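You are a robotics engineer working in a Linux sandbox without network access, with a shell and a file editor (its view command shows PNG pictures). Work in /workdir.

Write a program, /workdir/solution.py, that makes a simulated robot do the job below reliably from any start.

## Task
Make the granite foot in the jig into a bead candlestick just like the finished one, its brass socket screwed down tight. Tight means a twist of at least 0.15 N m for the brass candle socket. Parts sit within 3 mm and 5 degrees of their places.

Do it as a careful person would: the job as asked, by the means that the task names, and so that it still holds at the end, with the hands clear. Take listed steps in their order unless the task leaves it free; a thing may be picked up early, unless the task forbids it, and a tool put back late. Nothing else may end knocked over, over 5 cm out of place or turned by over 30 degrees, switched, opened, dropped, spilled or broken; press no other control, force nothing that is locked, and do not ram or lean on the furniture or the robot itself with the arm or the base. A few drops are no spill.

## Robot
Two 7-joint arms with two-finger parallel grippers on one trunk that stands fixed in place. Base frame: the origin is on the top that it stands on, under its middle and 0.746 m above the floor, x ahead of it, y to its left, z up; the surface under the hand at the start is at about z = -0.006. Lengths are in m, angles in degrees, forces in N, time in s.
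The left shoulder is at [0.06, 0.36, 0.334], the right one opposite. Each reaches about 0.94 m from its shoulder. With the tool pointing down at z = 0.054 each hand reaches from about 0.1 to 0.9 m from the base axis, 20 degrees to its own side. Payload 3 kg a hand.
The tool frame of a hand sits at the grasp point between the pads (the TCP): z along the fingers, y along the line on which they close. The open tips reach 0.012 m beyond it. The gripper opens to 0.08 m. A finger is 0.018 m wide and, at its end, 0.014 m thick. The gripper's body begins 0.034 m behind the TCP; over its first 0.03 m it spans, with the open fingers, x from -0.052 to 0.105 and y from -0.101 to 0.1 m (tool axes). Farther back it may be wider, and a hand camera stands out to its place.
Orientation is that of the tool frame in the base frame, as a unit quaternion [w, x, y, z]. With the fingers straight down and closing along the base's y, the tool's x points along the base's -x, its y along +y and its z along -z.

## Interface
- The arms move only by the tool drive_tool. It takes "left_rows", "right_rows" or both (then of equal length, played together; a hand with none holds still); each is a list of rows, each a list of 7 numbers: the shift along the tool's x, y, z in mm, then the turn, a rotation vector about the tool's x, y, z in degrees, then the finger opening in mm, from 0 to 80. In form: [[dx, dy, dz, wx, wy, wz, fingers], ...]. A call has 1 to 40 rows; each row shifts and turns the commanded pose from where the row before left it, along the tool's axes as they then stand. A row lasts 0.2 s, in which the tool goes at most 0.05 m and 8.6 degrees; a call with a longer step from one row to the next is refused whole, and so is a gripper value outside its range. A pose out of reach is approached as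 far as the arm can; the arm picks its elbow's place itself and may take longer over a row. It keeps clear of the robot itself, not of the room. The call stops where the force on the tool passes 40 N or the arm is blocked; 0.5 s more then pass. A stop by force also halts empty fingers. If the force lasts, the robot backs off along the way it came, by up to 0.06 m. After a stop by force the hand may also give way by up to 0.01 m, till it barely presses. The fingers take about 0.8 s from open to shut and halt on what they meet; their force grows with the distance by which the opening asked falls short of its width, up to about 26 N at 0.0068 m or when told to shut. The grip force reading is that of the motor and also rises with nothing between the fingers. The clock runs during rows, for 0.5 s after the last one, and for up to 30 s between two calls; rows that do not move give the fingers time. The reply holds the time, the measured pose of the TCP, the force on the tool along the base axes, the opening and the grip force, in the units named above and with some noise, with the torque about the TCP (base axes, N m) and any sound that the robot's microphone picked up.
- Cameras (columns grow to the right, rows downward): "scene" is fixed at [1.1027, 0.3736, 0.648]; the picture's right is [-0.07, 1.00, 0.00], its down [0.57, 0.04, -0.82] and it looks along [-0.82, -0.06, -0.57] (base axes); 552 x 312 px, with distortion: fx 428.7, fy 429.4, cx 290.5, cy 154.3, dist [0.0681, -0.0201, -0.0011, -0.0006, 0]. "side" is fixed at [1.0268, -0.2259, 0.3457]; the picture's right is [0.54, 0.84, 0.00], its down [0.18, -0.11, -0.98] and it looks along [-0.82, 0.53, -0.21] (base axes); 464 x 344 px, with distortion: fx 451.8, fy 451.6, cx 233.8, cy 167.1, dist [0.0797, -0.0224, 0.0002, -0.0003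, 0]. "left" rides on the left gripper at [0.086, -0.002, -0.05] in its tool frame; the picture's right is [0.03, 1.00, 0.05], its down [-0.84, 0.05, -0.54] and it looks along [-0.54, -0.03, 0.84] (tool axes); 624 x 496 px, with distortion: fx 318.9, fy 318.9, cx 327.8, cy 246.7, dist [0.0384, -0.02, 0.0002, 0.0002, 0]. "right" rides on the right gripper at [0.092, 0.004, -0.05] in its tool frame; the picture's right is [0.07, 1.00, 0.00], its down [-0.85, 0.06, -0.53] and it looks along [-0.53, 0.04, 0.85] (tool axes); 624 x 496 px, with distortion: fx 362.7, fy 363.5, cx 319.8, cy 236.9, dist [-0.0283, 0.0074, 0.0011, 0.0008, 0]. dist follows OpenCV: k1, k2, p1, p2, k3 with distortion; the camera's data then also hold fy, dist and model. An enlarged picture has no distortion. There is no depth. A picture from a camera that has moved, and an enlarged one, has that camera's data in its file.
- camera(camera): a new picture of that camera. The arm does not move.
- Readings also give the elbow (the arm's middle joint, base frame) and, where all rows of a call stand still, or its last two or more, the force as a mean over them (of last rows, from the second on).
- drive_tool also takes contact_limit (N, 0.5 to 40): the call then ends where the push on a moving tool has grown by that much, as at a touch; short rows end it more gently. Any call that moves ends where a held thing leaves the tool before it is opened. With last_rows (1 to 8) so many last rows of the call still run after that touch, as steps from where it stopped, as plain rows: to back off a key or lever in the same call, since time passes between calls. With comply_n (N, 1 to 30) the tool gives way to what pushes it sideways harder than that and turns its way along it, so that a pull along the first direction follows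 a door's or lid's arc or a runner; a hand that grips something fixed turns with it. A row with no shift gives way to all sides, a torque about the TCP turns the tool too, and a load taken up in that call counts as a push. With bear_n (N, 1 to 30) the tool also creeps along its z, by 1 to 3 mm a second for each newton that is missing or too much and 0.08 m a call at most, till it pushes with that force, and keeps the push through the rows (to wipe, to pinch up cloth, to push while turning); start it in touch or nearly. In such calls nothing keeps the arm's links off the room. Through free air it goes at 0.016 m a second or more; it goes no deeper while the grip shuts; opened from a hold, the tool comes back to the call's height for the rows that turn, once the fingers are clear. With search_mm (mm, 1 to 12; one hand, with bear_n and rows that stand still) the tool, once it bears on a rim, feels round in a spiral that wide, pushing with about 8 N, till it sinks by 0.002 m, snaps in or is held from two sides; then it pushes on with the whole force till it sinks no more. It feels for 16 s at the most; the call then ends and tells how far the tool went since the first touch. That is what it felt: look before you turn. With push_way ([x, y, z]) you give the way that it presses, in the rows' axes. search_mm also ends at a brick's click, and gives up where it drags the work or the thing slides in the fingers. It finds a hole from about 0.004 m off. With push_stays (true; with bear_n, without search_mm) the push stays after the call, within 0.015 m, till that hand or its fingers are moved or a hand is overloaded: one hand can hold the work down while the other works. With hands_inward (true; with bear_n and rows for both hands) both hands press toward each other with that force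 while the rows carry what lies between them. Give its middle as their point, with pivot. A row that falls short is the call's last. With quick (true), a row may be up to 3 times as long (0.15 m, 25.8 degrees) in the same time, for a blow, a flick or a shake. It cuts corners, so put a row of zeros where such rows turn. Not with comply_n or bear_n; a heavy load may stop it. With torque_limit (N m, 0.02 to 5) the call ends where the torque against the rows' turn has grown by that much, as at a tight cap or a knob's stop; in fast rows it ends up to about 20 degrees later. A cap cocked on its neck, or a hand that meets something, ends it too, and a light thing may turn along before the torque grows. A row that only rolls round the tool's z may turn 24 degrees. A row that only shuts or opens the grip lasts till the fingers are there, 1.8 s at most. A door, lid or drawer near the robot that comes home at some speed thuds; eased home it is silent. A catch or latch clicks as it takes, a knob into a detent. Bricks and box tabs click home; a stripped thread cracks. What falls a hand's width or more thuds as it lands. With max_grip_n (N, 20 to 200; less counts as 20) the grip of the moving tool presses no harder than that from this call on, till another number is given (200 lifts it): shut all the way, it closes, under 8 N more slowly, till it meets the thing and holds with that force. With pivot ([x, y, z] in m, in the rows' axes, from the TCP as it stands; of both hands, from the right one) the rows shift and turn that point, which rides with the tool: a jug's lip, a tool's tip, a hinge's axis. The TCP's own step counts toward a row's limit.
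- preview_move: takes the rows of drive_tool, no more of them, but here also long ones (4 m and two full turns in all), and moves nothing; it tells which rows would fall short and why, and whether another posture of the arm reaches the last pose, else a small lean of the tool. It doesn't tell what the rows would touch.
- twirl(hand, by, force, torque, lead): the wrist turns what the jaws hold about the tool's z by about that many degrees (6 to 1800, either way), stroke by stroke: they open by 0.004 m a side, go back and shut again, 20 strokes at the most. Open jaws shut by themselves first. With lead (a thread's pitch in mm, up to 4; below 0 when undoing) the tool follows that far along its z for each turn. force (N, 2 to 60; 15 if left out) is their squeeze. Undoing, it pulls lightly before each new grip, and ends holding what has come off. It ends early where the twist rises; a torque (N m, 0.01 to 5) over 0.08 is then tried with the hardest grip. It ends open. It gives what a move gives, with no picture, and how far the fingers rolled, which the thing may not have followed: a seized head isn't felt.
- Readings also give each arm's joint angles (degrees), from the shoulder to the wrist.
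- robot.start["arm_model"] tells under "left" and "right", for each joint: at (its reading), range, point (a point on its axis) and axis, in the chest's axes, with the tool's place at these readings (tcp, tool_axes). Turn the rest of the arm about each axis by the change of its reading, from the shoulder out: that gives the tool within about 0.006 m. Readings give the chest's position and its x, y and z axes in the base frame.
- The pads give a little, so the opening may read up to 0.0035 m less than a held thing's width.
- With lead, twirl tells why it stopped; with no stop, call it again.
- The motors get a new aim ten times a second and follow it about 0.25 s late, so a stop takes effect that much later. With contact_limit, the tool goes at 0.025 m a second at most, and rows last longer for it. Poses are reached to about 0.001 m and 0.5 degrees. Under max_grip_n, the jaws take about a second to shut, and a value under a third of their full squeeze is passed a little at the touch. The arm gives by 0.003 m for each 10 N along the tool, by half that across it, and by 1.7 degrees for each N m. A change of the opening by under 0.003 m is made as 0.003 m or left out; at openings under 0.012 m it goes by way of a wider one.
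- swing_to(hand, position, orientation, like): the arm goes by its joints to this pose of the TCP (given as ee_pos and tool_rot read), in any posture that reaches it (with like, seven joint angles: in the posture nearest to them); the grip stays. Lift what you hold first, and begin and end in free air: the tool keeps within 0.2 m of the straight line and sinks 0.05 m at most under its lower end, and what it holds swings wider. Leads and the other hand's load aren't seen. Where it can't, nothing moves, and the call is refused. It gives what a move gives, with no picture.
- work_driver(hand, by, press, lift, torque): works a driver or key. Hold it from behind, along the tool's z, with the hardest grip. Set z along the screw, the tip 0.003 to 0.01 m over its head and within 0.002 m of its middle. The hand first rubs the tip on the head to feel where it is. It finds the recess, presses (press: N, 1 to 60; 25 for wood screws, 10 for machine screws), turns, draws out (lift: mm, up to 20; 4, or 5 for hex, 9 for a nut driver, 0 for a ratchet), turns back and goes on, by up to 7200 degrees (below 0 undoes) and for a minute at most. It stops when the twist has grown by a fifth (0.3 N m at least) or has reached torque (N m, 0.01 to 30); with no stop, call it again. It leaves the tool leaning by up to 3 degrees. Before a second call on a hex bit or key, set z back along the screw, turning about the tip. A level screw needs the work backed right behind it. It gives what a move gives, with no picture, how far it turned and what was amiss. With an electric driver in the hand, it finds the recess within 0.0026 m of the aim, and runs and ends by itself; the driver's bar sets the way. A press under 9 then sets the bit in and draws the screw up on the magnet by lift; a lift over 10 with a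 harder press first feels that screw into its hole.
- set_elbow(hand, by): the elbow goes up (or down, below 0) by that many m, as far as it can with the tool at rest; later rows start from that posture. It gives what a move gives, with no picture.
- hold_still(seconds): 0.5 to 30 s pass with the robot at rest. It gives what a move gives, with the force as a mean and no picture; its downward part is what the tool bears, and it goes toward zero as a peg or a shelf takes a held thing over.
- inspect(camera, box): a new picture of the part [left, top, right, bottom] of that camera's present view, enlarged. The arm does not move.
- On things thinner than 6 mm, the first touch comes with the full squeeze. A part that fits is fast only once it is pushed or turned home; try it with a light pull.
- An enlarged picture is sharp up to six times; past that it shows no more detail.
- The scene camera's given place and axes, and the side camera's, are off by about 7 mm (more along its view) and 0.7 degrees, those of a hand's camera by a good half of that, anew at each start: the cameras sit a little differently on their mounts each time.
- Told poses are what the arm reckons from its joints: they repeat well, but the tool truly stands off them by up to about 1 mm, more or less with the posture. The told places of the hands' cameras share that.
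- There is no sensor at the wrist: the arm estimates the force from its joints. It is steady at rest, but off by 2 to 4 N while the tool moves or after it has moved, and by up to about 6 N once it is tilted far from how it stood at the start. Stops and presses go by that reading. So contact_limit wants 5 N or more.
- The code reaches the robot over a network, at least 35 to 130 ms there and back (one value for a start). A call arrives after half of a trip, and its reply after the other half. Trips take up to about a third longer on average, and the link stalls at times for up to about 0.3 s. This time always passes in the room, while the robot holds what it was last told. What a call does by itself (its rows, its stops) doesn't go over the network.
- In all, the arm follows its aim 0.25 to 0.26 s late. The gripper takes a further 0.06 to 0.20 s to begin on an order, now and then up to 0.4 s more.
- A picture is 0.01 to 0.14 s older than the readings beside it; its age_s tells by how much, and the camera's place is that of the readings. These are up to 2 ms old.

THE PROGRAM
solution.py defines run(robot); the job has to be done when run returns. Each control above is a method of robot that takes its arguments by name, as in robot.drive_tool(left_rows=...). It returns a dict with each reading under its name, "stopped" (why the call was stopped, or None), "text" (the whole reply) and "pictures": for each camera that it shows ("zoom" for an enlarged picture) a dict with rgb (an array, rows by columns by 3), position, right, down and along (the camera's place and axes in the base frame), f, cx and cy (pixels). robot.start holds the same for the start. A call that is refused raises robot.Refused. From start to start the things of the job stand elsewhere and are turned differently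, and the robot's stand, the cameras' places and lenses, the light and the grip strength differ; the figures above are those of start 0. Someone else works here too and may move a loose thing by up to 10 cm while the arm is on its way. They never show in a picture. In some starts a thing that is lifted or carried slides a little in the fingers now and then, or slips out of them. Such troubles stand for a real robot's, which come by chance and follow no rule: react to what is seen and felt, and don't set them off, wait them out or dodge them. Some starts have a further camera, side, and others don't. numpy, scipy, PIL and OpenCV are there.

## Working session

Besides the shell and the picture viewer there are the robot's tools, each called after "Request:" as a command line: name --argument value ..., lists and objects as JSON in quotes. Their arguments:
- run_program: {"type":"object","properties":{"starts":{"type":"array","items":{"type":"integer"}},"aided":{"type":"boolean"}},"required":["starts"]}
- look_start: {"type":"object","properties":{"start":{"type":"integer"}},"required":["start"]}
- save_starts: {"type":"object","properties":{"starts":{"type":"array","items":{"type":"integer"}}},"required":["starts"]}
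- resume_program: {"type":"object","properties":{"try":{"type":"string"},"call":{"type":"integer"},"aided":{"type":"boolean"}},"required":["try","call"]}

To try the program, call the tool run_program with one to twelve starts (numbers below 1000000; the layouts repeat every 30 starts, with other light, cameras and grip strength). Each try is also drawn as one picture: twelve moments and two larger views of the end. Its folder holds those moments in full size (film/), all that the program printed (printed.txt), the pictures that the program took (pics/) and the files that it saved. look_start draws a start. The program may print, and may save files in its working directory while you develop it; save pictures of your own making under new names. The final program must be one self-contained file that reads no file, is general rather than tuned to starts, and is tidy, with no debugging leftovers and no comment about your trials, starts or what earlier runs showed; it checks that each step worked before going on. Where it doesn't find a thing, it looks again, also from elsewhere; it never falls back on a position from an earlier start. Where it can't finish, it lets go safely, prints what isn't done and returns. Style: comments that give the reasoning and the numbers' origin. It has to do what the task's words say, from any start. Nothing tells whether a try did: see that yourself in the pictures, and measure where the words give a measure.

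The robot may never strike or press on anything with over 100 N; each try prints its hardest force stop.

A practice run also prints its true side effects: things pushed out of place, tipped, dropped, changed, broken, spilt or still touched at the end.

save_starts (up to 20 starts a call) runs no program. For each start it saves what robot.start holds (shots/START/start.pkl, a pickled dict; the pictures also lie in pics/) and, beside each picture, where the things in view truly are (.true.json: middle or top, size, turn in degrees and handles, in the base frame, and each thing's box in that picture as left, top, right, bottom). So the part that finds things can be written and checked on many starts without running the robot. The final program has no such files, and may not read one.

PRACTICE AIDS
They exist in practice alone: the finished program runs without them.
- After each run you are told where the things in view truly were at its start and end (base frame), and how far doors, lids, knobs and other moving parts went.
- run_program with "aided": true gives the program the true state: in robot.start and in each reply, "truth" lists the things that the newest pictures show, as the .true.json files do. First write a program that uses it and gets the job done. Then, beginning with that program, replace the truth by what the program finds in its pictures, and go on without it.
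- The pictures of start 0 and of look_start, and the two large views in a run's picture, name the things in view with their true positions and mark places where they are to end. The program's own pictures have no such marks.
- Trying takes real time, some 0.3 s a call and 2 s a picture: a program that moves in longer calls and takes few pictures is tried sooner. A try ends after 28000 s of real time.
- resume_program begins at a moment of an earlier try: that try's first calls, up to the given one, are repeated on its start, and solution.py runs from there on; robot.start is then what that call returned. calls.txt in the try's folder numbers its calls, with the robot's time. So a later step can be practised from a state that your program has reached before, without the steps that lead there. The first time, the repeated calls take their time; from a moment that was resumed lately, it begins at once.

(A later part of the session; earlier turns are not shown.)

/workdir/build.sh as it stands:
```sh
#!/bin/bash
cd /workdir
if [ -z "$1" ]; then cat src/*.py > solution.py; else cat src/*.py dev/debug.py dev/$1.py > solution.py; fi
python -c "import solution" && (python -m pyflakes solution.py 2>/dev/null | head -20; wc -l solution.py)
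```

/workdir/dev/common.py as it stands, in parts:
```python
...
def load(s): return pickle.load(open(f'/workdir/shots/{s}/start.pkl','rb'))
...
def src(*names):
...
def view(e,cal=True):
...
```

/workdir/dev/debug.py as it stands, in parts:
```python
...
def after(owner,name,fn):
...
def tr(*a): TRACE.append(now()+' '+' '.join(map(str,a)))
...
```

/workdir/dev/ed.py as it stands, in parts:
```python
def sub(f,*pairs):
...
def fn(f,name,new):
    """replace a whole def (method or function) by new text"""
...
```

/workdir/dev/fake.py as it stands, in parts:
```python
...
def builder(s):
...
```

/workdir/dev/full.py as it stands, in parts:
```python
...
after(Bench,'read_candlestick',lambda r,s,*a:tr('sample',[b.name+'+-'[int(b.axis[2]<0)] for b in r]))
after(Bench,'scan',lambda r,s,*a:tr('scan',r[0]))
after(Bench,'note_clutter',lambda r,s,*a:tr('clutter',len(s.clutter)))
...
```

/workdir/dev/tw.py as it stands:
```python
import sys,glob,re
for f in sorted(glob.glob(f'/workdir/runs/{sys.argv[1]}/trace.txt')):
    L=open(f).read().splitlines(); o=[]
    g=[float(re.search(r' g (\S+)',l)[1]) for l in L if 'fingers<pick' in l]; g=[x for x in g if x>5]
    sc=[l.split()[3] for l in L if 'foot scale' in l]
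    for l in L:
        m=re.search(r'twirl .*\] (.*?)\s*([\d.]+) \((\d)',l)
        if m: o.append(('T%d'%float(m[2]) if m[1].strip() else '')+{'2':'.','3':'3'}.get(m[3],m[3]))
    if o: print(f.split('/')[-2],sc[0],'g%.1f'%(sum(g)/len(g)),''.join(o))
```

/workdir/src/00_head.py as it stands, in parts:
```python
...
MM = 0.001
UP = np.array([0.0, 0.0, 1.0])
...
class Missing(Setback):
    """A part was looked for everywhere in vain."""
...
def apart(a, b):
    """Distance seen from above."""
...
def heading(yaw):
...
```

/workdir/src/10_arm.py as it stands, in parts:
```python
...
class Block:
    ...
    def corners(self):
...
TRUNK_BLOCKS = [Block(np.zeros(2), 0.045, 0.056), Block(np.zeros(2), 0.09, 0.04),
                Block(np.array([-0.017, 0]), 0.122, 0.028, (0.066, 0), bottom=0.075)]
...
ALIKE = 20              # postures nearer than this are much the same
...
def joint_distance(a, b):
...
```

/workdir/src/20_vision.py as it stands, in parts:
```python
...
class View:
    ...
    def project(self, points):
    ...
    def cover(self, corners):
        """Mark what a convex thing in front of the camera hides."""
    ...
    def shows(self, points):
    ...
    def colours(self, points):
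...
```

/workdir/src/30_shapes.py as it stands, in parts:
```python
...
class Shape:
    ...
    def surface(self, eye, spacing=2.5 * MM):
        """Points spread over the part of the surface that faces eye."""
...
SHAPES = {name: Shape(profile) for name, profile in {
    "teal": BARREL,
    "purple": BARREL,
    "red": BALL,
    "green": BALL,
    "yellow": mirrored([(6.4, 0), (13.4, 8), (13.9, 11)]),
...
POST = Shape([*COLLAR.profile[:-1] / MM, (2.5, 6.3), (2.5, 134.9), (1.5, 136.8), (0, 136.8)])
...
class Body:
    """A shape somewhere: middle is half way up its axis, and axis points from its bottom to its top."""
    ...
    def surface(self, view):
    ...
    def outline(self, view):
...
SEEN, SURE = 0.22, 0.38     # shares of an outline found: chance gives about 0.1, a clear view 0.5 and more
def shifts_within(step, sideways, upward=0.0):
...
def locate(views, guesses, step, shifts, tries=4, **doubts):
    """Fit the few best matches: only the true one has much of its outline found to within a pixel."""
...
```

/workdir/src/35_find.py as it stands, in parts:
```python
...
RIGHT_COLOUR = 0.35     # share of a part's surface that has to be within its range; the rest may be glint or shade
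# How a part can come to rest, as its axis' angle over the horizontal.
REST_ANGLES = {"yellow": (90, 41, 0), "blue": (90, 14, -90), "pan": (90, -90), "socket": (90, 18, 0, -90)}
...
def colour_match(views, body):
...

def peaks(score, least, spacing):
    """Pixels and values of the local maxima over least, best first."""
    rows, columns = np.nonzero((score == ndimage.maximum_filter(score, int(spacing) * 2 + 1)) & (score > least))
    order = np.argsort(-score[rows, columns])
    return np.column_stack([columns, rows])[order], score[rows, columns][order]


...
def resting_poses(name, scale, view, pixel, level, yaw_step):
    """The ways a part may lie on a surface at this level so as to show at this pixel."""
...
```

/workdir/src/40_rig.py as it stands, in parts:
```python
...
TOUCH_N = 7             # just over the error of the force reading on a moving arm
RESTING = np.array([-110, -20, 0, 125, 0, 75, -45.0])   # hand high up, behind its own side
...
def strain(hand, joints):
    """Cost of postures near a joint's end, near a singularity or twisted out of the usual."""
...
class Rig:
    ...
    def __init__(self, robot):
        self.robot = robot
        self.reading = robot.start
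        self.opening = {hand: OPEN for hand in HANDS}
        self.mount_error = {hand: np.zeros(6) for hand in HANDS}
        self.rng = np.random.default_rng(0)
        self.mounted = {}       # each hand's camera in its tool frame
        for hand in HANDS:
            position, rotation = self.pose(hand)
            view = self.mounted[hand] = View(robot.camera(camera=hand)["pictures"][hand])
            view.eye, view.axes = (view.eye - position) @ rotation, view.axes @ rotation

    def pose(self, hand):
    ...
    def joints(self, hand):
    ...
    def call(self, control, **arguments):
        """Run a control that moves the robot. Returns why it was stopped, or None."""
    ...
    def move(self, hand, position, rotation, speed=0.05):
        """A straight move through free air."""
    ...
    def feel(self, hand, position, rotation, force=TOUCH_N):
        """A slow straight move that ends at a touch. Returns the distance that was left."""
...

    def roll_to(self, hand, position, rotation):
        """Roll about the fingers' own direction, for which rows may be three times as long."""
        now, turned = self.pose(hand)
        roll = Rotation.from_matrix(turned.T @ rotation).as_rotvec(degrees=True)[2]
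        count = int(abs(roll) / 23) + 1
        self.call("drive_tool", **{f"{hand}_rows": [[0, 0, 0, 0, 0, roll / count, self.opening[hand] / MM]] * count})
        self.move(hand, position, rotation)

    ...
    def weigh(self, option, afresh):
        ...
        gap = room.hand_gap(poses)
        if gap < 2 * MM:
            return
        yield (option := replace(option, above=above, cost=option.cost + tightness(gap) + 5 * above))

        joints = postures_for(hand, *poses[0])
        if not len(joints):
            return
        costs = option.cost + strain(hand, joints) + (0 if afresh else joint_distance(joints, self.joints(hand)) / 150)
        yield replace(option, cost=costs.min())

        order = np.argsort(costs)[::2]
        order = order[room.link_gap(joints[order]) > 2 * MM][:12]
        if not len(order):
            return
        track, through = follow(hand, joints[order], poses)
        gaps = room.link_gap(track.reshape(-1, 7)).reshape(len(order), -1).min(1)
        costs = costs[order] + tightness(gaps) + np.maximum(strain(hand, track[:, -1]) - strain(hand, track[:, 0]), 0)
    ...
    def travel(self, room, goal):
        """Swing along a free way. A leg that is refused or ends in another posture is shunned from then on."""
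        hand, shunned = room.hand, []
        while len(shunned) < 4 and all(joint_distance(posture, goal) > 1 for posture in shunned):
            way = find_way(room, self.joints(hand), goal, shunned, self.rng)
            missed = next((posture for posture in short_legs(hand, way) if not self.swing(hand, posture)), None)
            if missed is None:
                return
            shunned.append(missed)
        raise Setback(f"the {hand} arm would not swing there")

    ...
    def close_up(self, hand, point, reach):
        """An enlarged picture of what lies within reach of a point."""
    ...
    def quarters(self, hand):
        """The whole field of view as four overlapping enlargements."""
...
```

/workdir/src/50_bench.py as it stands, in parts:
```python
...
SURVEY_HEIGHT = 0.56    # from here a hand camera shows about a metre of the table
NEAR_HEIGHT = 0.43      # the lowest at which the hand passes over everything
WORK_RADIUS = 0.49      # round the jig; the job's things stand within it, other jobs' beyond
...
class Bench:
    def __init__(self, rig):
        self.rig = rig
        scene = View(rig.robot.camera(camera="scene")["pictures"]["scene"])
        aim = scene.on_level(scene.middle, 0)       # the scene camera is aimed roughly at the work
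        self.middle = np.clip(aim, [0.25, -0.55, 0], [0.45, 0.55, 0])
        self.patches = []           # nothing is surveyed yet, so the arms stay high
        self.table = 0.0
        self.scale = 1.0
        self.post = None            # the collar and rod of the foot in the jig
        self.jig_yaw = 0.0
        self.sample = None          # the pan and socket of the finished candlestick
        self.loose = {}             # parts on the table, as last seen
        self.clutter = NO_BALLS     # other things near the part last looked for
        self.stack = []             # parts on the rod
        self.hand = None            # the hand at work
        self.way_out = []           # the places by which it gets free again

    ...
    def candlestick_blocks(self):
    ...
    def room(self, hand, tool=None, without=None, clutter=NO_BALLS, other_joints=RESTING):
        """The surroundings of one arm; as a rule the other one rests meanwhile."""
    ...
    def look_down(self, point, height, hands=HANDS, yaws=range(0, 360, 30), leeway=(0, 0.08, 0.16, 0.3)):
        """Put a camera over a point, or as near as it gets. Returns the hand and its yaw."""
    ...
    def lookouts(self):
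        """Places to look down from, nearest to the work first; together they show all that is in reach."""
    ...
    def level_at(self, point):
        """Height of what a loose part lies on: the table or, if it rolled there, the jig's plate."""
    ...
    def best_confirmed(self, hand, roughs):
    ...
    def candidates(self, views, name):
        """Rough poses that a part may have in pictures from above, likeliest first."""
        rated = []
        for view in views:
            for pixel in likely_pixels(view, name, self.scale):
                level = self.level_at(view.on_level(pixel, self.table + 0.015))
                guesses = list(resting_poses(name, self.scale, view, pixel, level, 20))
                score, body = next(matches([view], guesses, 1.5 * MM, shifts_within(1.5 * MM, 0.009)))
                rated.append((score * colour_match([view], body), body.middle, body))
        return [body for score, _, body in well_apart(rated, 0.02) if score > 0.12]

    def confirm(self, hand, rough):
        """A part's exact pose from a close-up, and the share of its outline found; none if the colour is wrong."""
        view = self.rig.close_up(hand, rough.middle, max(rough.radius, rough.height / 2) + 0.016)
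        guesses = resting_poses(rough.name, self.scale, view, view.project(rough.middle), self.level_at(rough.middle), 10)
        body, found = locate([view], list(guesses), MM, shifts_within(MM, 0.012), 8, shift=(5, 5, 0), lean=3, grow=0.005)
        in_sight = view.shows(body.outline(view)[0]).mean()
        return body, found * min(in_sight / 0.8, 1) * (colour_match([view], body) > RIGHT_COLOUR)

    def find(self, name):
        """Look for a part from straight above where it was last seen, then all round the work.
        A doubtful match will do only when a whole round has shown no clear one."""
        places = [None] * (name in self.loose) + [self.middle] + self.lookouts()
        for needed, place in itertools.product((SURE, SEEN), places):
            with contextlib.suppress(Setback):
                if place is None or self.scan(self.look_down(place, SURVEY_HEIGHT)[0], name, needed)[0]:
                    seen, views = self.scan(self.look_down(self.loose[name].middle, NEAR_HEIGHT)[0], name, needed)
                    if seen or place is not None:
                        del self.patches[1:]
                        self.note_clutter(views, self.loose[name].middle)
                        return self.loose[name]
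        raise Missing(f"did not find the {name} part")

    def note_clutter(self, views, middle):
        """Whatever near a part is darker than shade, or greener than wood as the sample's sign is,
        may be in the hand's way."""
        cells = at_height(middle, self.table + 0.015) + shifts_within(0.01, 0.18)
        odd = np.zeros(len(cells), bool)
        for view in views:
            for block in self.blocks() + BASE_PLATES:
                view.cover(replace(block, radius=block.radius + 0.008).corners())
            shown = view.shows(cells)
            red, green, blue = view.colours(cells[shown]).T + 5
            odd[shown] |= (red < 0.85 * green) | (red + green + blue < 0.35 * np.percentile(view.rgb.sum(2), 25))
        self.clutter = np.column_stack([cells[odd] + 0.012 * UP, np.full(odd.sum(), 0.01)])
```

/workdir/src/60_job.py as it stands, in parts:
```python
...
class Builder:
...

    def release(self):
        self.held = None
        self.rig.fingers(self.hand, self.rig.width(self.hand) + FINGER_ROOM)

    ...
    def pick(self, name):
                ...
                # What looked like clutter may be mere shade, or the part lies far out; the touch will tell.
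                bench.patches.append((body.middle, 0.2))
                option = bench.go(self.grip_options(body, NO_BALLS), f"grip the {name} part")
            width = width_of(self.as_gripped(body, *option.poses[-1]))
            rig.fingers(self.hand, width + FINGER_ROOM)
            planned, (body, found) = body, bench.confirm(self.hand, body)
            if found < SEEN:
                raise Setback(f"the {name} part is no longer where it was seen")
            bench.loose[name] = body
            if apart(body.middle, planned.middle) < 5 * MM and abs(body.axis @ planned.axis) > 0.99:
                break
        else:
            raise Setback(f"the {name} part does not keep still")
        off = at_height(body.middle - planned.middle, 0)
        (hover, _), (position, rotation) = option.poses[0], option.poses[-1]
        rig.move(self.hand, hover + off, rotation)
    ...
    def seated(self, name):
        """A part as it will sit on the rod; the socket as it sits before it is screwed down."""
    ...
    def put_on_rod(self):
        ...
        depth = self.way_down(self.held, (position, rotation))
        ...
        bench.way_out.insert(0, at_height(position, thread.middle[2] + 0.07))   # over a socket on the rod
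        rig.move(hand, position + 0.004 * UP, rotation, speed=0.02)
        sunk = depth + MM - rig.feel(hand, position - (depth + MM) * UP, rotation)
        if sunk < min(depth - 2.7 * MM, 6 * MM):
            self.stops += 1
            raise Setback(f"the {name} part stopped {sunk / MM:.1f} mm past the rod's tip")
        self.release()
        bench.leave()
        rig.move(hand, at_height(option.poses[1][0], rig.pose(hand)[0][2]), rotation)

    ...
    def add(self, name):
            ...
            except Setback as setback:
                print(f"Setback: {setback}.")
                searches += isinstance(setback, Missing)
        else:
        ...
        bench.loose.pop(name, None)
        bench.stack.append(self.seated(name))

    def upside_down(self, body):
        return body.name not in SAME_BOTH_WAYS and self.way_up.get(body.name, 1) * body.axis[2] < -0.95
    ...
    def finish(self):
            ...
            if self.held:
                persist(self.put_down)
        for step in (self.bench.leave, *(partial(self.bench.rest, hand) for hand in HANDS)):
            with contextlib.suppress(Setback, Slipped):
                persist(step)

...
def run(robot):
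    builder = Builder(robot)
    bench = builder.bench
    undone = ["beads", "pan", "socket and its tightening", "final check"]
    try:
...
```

View /workdir/view/log.png

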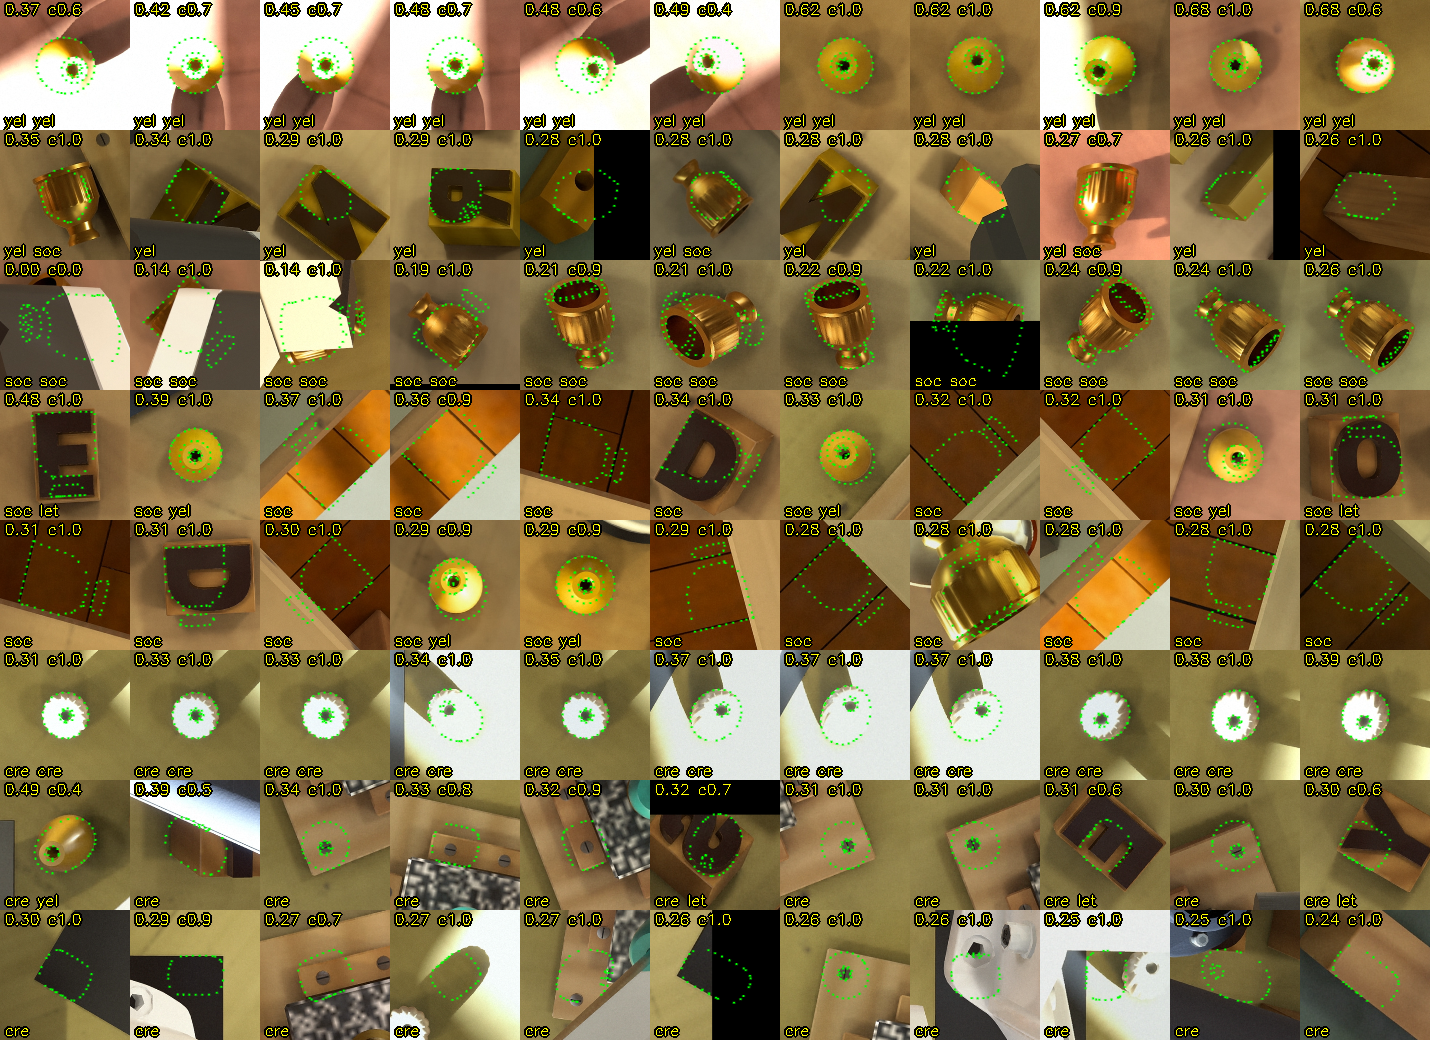

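```bash
cd /workdir/dev && cat > ds3.py <<'EOF'
from common import *
src()
np.set_printoptions(suppress=True,linewidth=200)
rows=pickle.load(open('/tmp/ds.pkl','rb'))
for r in rows:
    r['e']['cal']=r['e']['err']; v=view(r['e']); b=Body(r['name'],SHAPES[r['name']],r['m'],r['a'],r['s'])
    r['col']=colour_match([v],b); r['sc']=r['found']*min(v.shows(b.outline(v)[0]).mean()/0.8,1)*(r['col']>RIGHT_COLOUR)
    ins=v.colours(b.surface(v)); ring=b.middle+(max(b.radius,b.height/2)+0.008)*np.array([heading(a) for a in range(0,360,6)])@v.axes
    out=v.colours(ring[v.shows(ring)])
    if len(ins)<3 or len(out)<3: r['g']=r['gb']=0; continue
    for key,ch in (('g',1),('gb',2)):
        hi=np.percentile(ins[:,ch],93); r[key]=9 if hi>215 else (hi+5)/(np.median(out[:,ch])+5)
for name in ('yellow','socket','cream','pan'):
    P=[r for r in rows if r['name']==name and r['pos'] and r['sc']>.2]; N=[r for r in rows if r['name']==name and not r['pos'] and r['sc']>.22 and not set(r['on'])&set(SHAPES)]
    for key in ('g','gb'):
        print(name,key,'pos',np.sort([r[key] for r in P])[:10].round(2),'neg',len(N),np.percentile([r[key] for r in N],[10,25,50,65,75,85,95]).round(2) if N else '')
print([(r['run'][:3]+r['run'][9:],r['i'],round(r['sc'],2).item()) for r in rows if r['name']=='socket' and ('socket' in r['on']) and r['sc']<.4])
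EOF
python ds3.py
```

```text
yellow g pos [1.2  1.21 1.23 1.23 1.33 1.36 1.4  1.4  1.43 1.44] neg 57 [0.52 0.81 0.98 1.05 1.25 1.46 1.76]
yellow gb pos [0.44 0.5  0.52 0.53 0.55 0.55 0.56 0.56 0.56 0.56] neg 57 [0.3  0.32 0.55 0.77 1.07 1.21 3.45]
socket g pos [0.72 0.84 0.97 0.97 0.99 1.01 1.07 1.08 1.1  1.14] neg 199 [0.75 0.94 1.02 1.06 1.1  1.22 1.51]
socket gb pos [0.26 0.39 0.58 0.58 0.59 0.59 0.6  0.6  0.67 0.69] neg 199 [0.61 0.81 1.12 1.28 1.38 1.7  2.79]
cream g pos [1.47 1.5  1.5  1.6  1.62 1.63 1.64 1.64 1.66 1.67] neg 53 [0.5  0.93 1.14 1.17 1.19 1.24 4.96]
cream gb pos [1.86 1.9  1.91 1.93 1.94 1.95 1.97 1.97 1.99 1.99] neg 53 [0.62 0.97 1.11 1.35 1.38 1.39 1.43]
pan g pos [1.54 1.58 1.59 1.6  1.61 1.63 1.64 1.65 1.67 1.71] neg 0 
pan gb pos [1.81 1.82 1.84 1.85 2.14 2.15 2.18 2.2  2.22 2.23] neg 0 
[('02332', 140, 0.34), ('02332', 141, 0.34), ('02332', 150, 0.24), ('02332', 160, 0.22), ('02332', 161, 0.21), ('02332', 181, 0.21), ('02332', 197, 0.34), ('02332', 198, 0.35), ('02332', 207, 0.22), ('02332', 288, 0.26), ('02332', 290, 0.24), ('02347', 118, 0.14), ('02347', 131, 0.0), ('02443', 72, 0.32), ('02443', 141, 0.19), ('02533', 90, 0.14), ('02949', 65, 0.32)]
```

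```bash
cd /workdir/dev && cat > /tmp/e3.py <<'EOF'
from ed import *
sub('35','''def peaks(score''','''def paleness(view, body):
    """How much more blue a part sends back than the table round it: about twice as much if it is white."""
    ring = body.middle + (body.radius + 8 * MM) * np.array([heading(way) for way in range(0, 360, 10)]) @ view.axes
    blue = np.percentile([0, *view.colours(body.surface(view))[:, 2]], 93)
    return np.inf if blue > 215 else (blue + 5) / (np.median(view.colours(ring)[:, 2]) + 5)


def peaks(score''','''# How a part can come to rest''','''WOOD_LIKE = ("yellow", "socket", "cream")       # colour tells these neither from the table nor surely apart
# How a part can come to rest''')
fn('50','confirm','''
    def confirm(self, hand, rough):
        """A part's exact pose from a close-up, and how sure it is: not at all if another part fits better there."""
        view = self.rig.close_up(hand, rough.middle, max(rough.radius, rough.height / 2) + 0.016)
        body, found, colour = self.fit_resting(view, rough.name, rough.middle)
        for name in WOOD_LIKE if rough.name in WOOD_LIKE else ():
            if name != rough.name and SEEN < found < 1.5 * SURE:
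                rival, rival_found, rival_colour = self.fit_resting(view, name, body.middle)
                if rival_found * rival_colour > found * colour and apart(rival.middle, body.middle) < 0.015:
                    return body, 0.0
        return body, found

    def fit_resting(self, view, name, near):
        """The best resting pose near a place, the share of its outline found and the match of its colour.
        That share counts for less where the part is half hidden, too dark or far from the work."""
        guesses = list(resting_poses(name, self.scale, view, view.project(near), self.level_at(near), 10))
        body, found = locate([view], guesses, MM, shifts_within(MM, 0.012), 8, shift=(5, 5, 0), lean=3, grow=0.005)
        colour = colour_match([view], body)
        found *= min(view.shows(body.outline(view)[0]).mean() / 0.8, 1) * (colour > RIGHT_COLOUR)
        found *= 1 if apart(body.middle, self.middle) < WORK_RADIUS else 0.7
        if name == "cream":     # its ribs blur its outline, which its whiteness makes up for
            found *= np.interp(paleness(view, body), (1.3, 1.8), (0.5, 1.2))
        return replace(body, scale=self.scale), found, colour
''')
EOF
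PYTHONPATH=. python /tmp/e3.py; cat > ds4.py <<'EOF'
from common import *
import re,time
src()
rows=[r for r in pickle.load(open('/tmp/ds.pkl','rb')) if r['name'] in WOOD_LIKE and r['run']>'024']
K=[]
for r in sorted(rows,key=lambda r:r['found']*(1 if r['pos'] else -1)):
    if (r['pos'] and r['found']<.5 or not r['pos'] and r['found']>.29) and sum(r['run']==q['run'] and r['name']==q['name'] and np.linalg.norm(r['m']-q['m'])<0.02 for q in K)<2: K.append(r)
for r in K[int(sys.argv[1])::2]:
    r['e']['cal']=r['e']['err']; v=view(r['e'])
    l=next(l for l in open(f"/workdir/runs/{r['run']}/trace.txt") if 'foot scale' in l); s,t,y=map(float,re.search(r'scale (\S+) table (\S+) yaw (\d+)',l).groups())
    b=Bench.__new__(Bench); b.scale,b.table,b.jig_yaw=s,t,y; b.middle=np.array(eval(l[l.index('{'):])['centre']); b.post=Body('post',POST,b.middle,UP,s)
    class R: close_up=staticmethod(lambda *a:v)
    b.rig=R; body,f=b.confirm('left',Body(r['name'],SHAPES[r['name']],r['m'],r['a'],s))
    print(r['name'],'POS' if r['pos'] else 'neg','%.2f'%f,'%.2f'%r['found'],r['run'][:3]+r['run'][9:]+'/%d'%r['i'],''.join(r['on'])[:6] if not r['pos'] else '',flush=True)
EOF
(timeout 560 python ds4.py 0 > /tmp/a0 & timeout 560 python ds4.py 1 > /tmp/a1; wait); for n in yellow socket cream; do cat /tmp/a0 /tmp/a1 | grep "$n POS" | sort | head -7 | tr '\n' ';'; echo; cat /tmp/a0 /tmp/a1 | grep "$n neg" | sort -r | head -7 | tr '\n' ';'; echo; done; wc -l /tmp/a[01]
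```

```text
yellow neg 0.24 0.40 02430/249 ;yellow neg 0.23 0.48 02543/192 socket;yellow neg 0.22 0.33 02543/257 ;yellow neg 0.21 0.30 02430/662 ;yellow neg 0.19 0.43 02430/760 ;yellow neg 0.19 0.37 02430/524 ;yellow neg 0.18 0.30 02430/723 ;
socket POS 0.46 0.46 02949/129 ;socket POS 0.47 0.47 02931/66 ;socket POS 0.47 0.48 02954/58 ;socket POS 0.48 0.48 02536/60 ;socket POS 0.48 0.48 02955/62 ;socket POS 0.48 0.50 02949/77 ;socket POS 0.59 0.19 02443/141 ;
socket neg 0.33 0.46 02953/213 letter;socket neg 0.26 0.39 02953/603 ;socket neg 0.24 0.42 02953/195 ;socket neg 0.24 0.36 02953/761 ;socket neg 0.24 0.34 02953/745 ;socket neg 0.23 0.33 02953/865 ;socket neg 0.22 0.34 02953/706 ;
cream POS 0.40 0.34 02957/128 ;cream POS 0.45 0.37 02957/165 ;cream POS 0.47 0.31 02448/76 ;cream POS 0.50 0.33 02448/96 ;cream POS 0.50 0.43 02956/63 ;cream POS 0.52 0.41 02432/58 ;cream POS 0.53 0.44 02536/82 ;
cream neg 0.23 0.34 02957/110 ;cream neg 0.22 0.45 02957/118 ;cream neg 0.22 0.33 02957/176 ;cream neg 0.19 0.31 02957/113 ;cream neg 0.19 0.30 02957/157 ;cream neg 0.18 0.31 02957/177 ;cream neg 0.18 0.31 02957/111 ;
  56 /tmp/a0
  55 /tmp/a1
 111 total
```

```bash
cd /workdir/dev && cat > /tmp/e4.py <<'EOF'
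from ed import *
fn('50','scan','''
    def scan(self, place, height, wanted):
        """Look from above for the wanted part, and keep track of the others.
        Returns how sure its best match is, that match and the pictures."""
        hand, _ = self.look_down(place, height)
        views = self.rig.quarters(hand)
        for view, block in itertools.product(views, self.candlestick_blocks() + TRUNK_BLOCKS):
            view.cover(block.corners())
        for name in SHAPES:
            known = self.loose.get(name)
            below = known and apart(known.middle, views[0].eye) < 0.25
            if name != wanted and (known and not below or name in [body.name for body in self.stack]):
                continue
            roughs = self.candidates(views, name)
            if below and name != wanted and any(apart(rough.middle, known.middle) < 0.01 for rough in roughs):
                body, found = known, SURE
            else:
                body, found = self.best_confirmed(hand, [known] * bool(below) + roughs[:5 if name == wanted else 2])
            if name == wanted:
                sighting = found, body, views
            if found >= SURE:
                self.note(body)
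                for view in views:      # so that it is not taken for another part as well
                    view.cover(body.outline(view)[0])
        return sighting

    def note(self, body):
        """Remember where a part lies; whatever was thought to lie there has gone."""
        self.loose = {name: old for name, old in self.loose.items() if apart(old.middle, body.middle) > 0.018}
        self.loose[body.name] = body
''')
fn('50','find','''
    def find(self, name):
        """Look for a part from straight above where it was last seen, then all round the work.
        Only if a whole round shows no clear match is the best doubtful one tried, and none of those twice."""
        looks = [(place, SURVEY_HEIGHT) for place in [self.middle] + self.lookouts()]
        if name in self.loose:
            looks.insert(0, (self.loose[name].middle, NEAR_HEIGHT))
        best, body, views = SEEN, None, None
        for place, height in looks:
            with contextlib.suppress(Setback):
                found, match, pictures = self.scan(place, height, name)
                if found >= SURE or found > best and all(apart(match.middle, old) > 0.02 for old in self.guessed):
                    best, body, views = found, match, pictures
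            if best >= SURE:
                break
        else:
            if body is None or len(self.guessed) > 3:
                raise Missing(f"did not find the {name} part")
            self.guessed.append(body.middle)
        self.note(body)
        if height != NEAR_HEIGHT:
            with contextlib.suppress(Setback):
                _, _, views = self.scan(body.middle, NEAR_HEIGHT, name)
        del self.patches[1:]
        self.note_clutter(views, body.middle)
        return self.loose.setdefault(name, body)
''')
sub('50','''        self.stack = []             # parts on the rod
''','''        self.guessed = []           # places of doubtful matches that have been tried
        self.stack = []             # parts on the rod
''','shifts_within(1.5 * MM, 0.009)))','shifts_within(1.5 * MM, reach)))','''        rated = []
        for view in views:
            for pixel in likely''','''        rated, reach = [], max(0.4 * SHAPES[name].height, 0.009)    # a long part is roundest off its middle
        for view in views:
            for pixel in likely''')
sub('60','''            bench.loose[name] = body
''','''            bench.note(body)
''','''        rig.move(hand, position + 0.004 * UP, rotation, speed=0.02)
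        sunk = depth + MM - rig.feel(hand, position - (depth + MM) * UP, rotation)
        if sunk < min(depth - 2.7 * MM, 6 * MM):
''','''        rig.move(hand, position + 0.004 * UP, rotation, speed=0.02)
        if name == "socket":    # it sinks too little to tell a miss by, and would topple unless it is right home
            rig.feel_for_hole(hand)
        else:
            rig.feel(hand, position - (depth + MM) * UP, rotation)
        sunk = position[2] - rig.pose(hand)[0][2]
        if sunk < min(depth - 2.7 * MM, 6 * MM):
''')
sub('40','''    def roll_to(self''','''    def feel_for_hole(self, hand):
        """Bear down lightly and feel round in a small spiral till the held part has sunk home."""
        down = -UP @ self.pose(hand)[1]
        self.call("drive_tool", bear_n=TOUCH_N, search_mm=2, push_way=down.tolist(), **{f"{hand}_rows": [[0] * 7] * 3})

    def roll_to(self''')
EOF
PYTHONPATH=. python /tmp/e4.py; cd ..; sed -i "s/tr('scan',r\[0\])/tr('scan','%.2f'%r[0])/" dev/full.py; ./build.sh full; cd dev; python tw.py '029*'; for s in 30 31 45; do python tr.py 029_start$s | grep "screw the" | cut -c1-120; grep -c "fingers<swing_socket" ../runs/029_start$s/trace.txt; done; python tr.py 029_start55 | grep -B6 -A3 "touched something" | cut -c1-200
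```

```text
2178 solution.py
029_start37 1.022 g18.4 ............T49.T2.
029_start49 0.980 g18.0 ............T2.T8.
029_start52 0.961 g21.9 ..............T1083T12.
029_start54 1.003 g19.8 .............T17.T2.
029_start55 1.068 g18.0 ............T823T2.
029_start56 0.986 g17.9 ..............T22.T12.
029_start57 0.944 g18.6 ..............T34.T2.
623/133 went screw the socket down left cost 9.1 tilt -45 105 [-14. -28. -23. 161. 19. 80. -146.] gap 2.5 
50
700/150 went screw the socket down left cost 9.4 tilt -60 105 [-44. -17. 3. 160. 30. 92. -161.] gap 2.6 
70
635/143 went screw the socket down left cost 9.6 tilt -60 105 [-48. -22. -12. 161. 23. 94. -158.] gap 2.6 
62
213/79 scan True
213/79 clutter 5
258/79 went grip the cream part left cost 6.6 tilt 0 True [55. 32. 32. 123. -31. 33. -17.] gap 15.9 
262/79 fingers<pick at [73.7 -201. 75.6] w 40.4 g 0.1 F [0.2, 0.0, 0.5] 
262/80 confirm [79] found 0.64 cream at [74.1 -202.7 6.1] axis [-0.01 -0.03 1.] s 1.080 err [-0.9 -0.7 -0.9]
265/80 feel<pick at [73.4 -204. 46.5] w 40.4 g 0.1 F [0.4, -0.6, 0.8] 
265/80 !! pick<add the hand touched something on its way down to the cream part
282/80 went look down right cost 1.2 tilt 33 30 [55. -43. 3. 155. 17. 98. 25.] gap 45.0 
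282/85 confirm [84] found 0.49 cream at [75.1 -200.9 6.1] axis [0. -0.01 1.] s 1.074 err [0.1 1.1 -0.9]
282/85 scan True
```

```bash
cd /workdir/dev && cat > /tmp/e5.py <<'EOF'
from ed import *
sub('40','''        self.rng = np.random.default_rng(0)
''','''        self.rng = np.random.default_rng(0)
        self.last_goal = RESTING
        self.unlucky = np.zeros((0, 7))     # postures from which a step has failed
''','''        costs = option.cost + strain(hand, joints) + (0 if afresh else joint_distance(joints, self.joints(hand)) / 150)
''','''        failures = (joint_distance(joints[:, None], self.unlucky) < 2 * ALIKE).sum(1)
        distances = 0 if afresh else joint_distance(joints, self.joints(hand))
        costs = option.cost + strain(hand, joints) + 1.5 * failures + distances / 150
''','''        hand, shunned = room.hand, []
''','''        hand, shunned, self.last_goal = room.hand, [], goal
''')
fn('60','persist','')
sub('60','''    def release(self):''','''    def note_setback(self, setback):
        """The next try is to come from elsewhere, if that is not much worse."""
        print(f"Setback: {setback}.")
        self.rig.unlucky = np.vstack([self.rig.unlucky, self.rig.last_goal])

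    def persist(self, step, *arguments):
        """Try a step up to five times."""
        for _ in range(4):
            try:
                return step(*arguments)
            except Setback as setback:
                self.note_setback(setback)
        return step(*arguments)

    def release(self):''','''                print(f"Setback: {setback}.")
                searches''','''                self.note_setback(setback)
                searches''',' persist(self.put_down)',' self.persist(self.put_down)',' persist(step)',' self.persist(step)',
'''    bench = builder.bench
''','''    bench, persist = builder.bench, builder.persist
''','''        bench.stack.append(self.seated(name))
''','''        bench.stack.append(self.seated(name))
        self.rig.unlucky = self.rig.unlucky[:0]
''')
EOF
PYTHONPATH=. python /tmp/e5.py; cd ..; cat >> dev/full.py <<'EOF'
TW=[]
after(Rig,'twist',lambda r,s,h:TW.append(r))
after(Builder,'swing_socket',lambda r,s,*a:tr('twist %.2f'%(TW[-2]-TW[-1])))
EOF
./build.sh full; grep -n "persist" src/*.py | cut -c1-120
```

```text
2190 solution.py
src/60_job.py:55:    def persist(self, step, *arguments):
src/60_job.py:450:                self.persist(self.put_down)
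src/60_job.py:453:                self.persist(step)
src/60_job.py:458:    bench, persist = builder.bench, builder.persist
src/60_job.py:461:        bench.find_candlesticks(persist(bench.check_cameras))
src/60_job.py:462:        persist(bench.measure_foot)
src/60_job.py:463:        beads = persist(bench.read_candlestick, bench.sample, bench.table)
src/60_job.py:469:        persist(builder.fix_socket)
src/60_job.py:471:        persist(builder.check_whole, beads)
```

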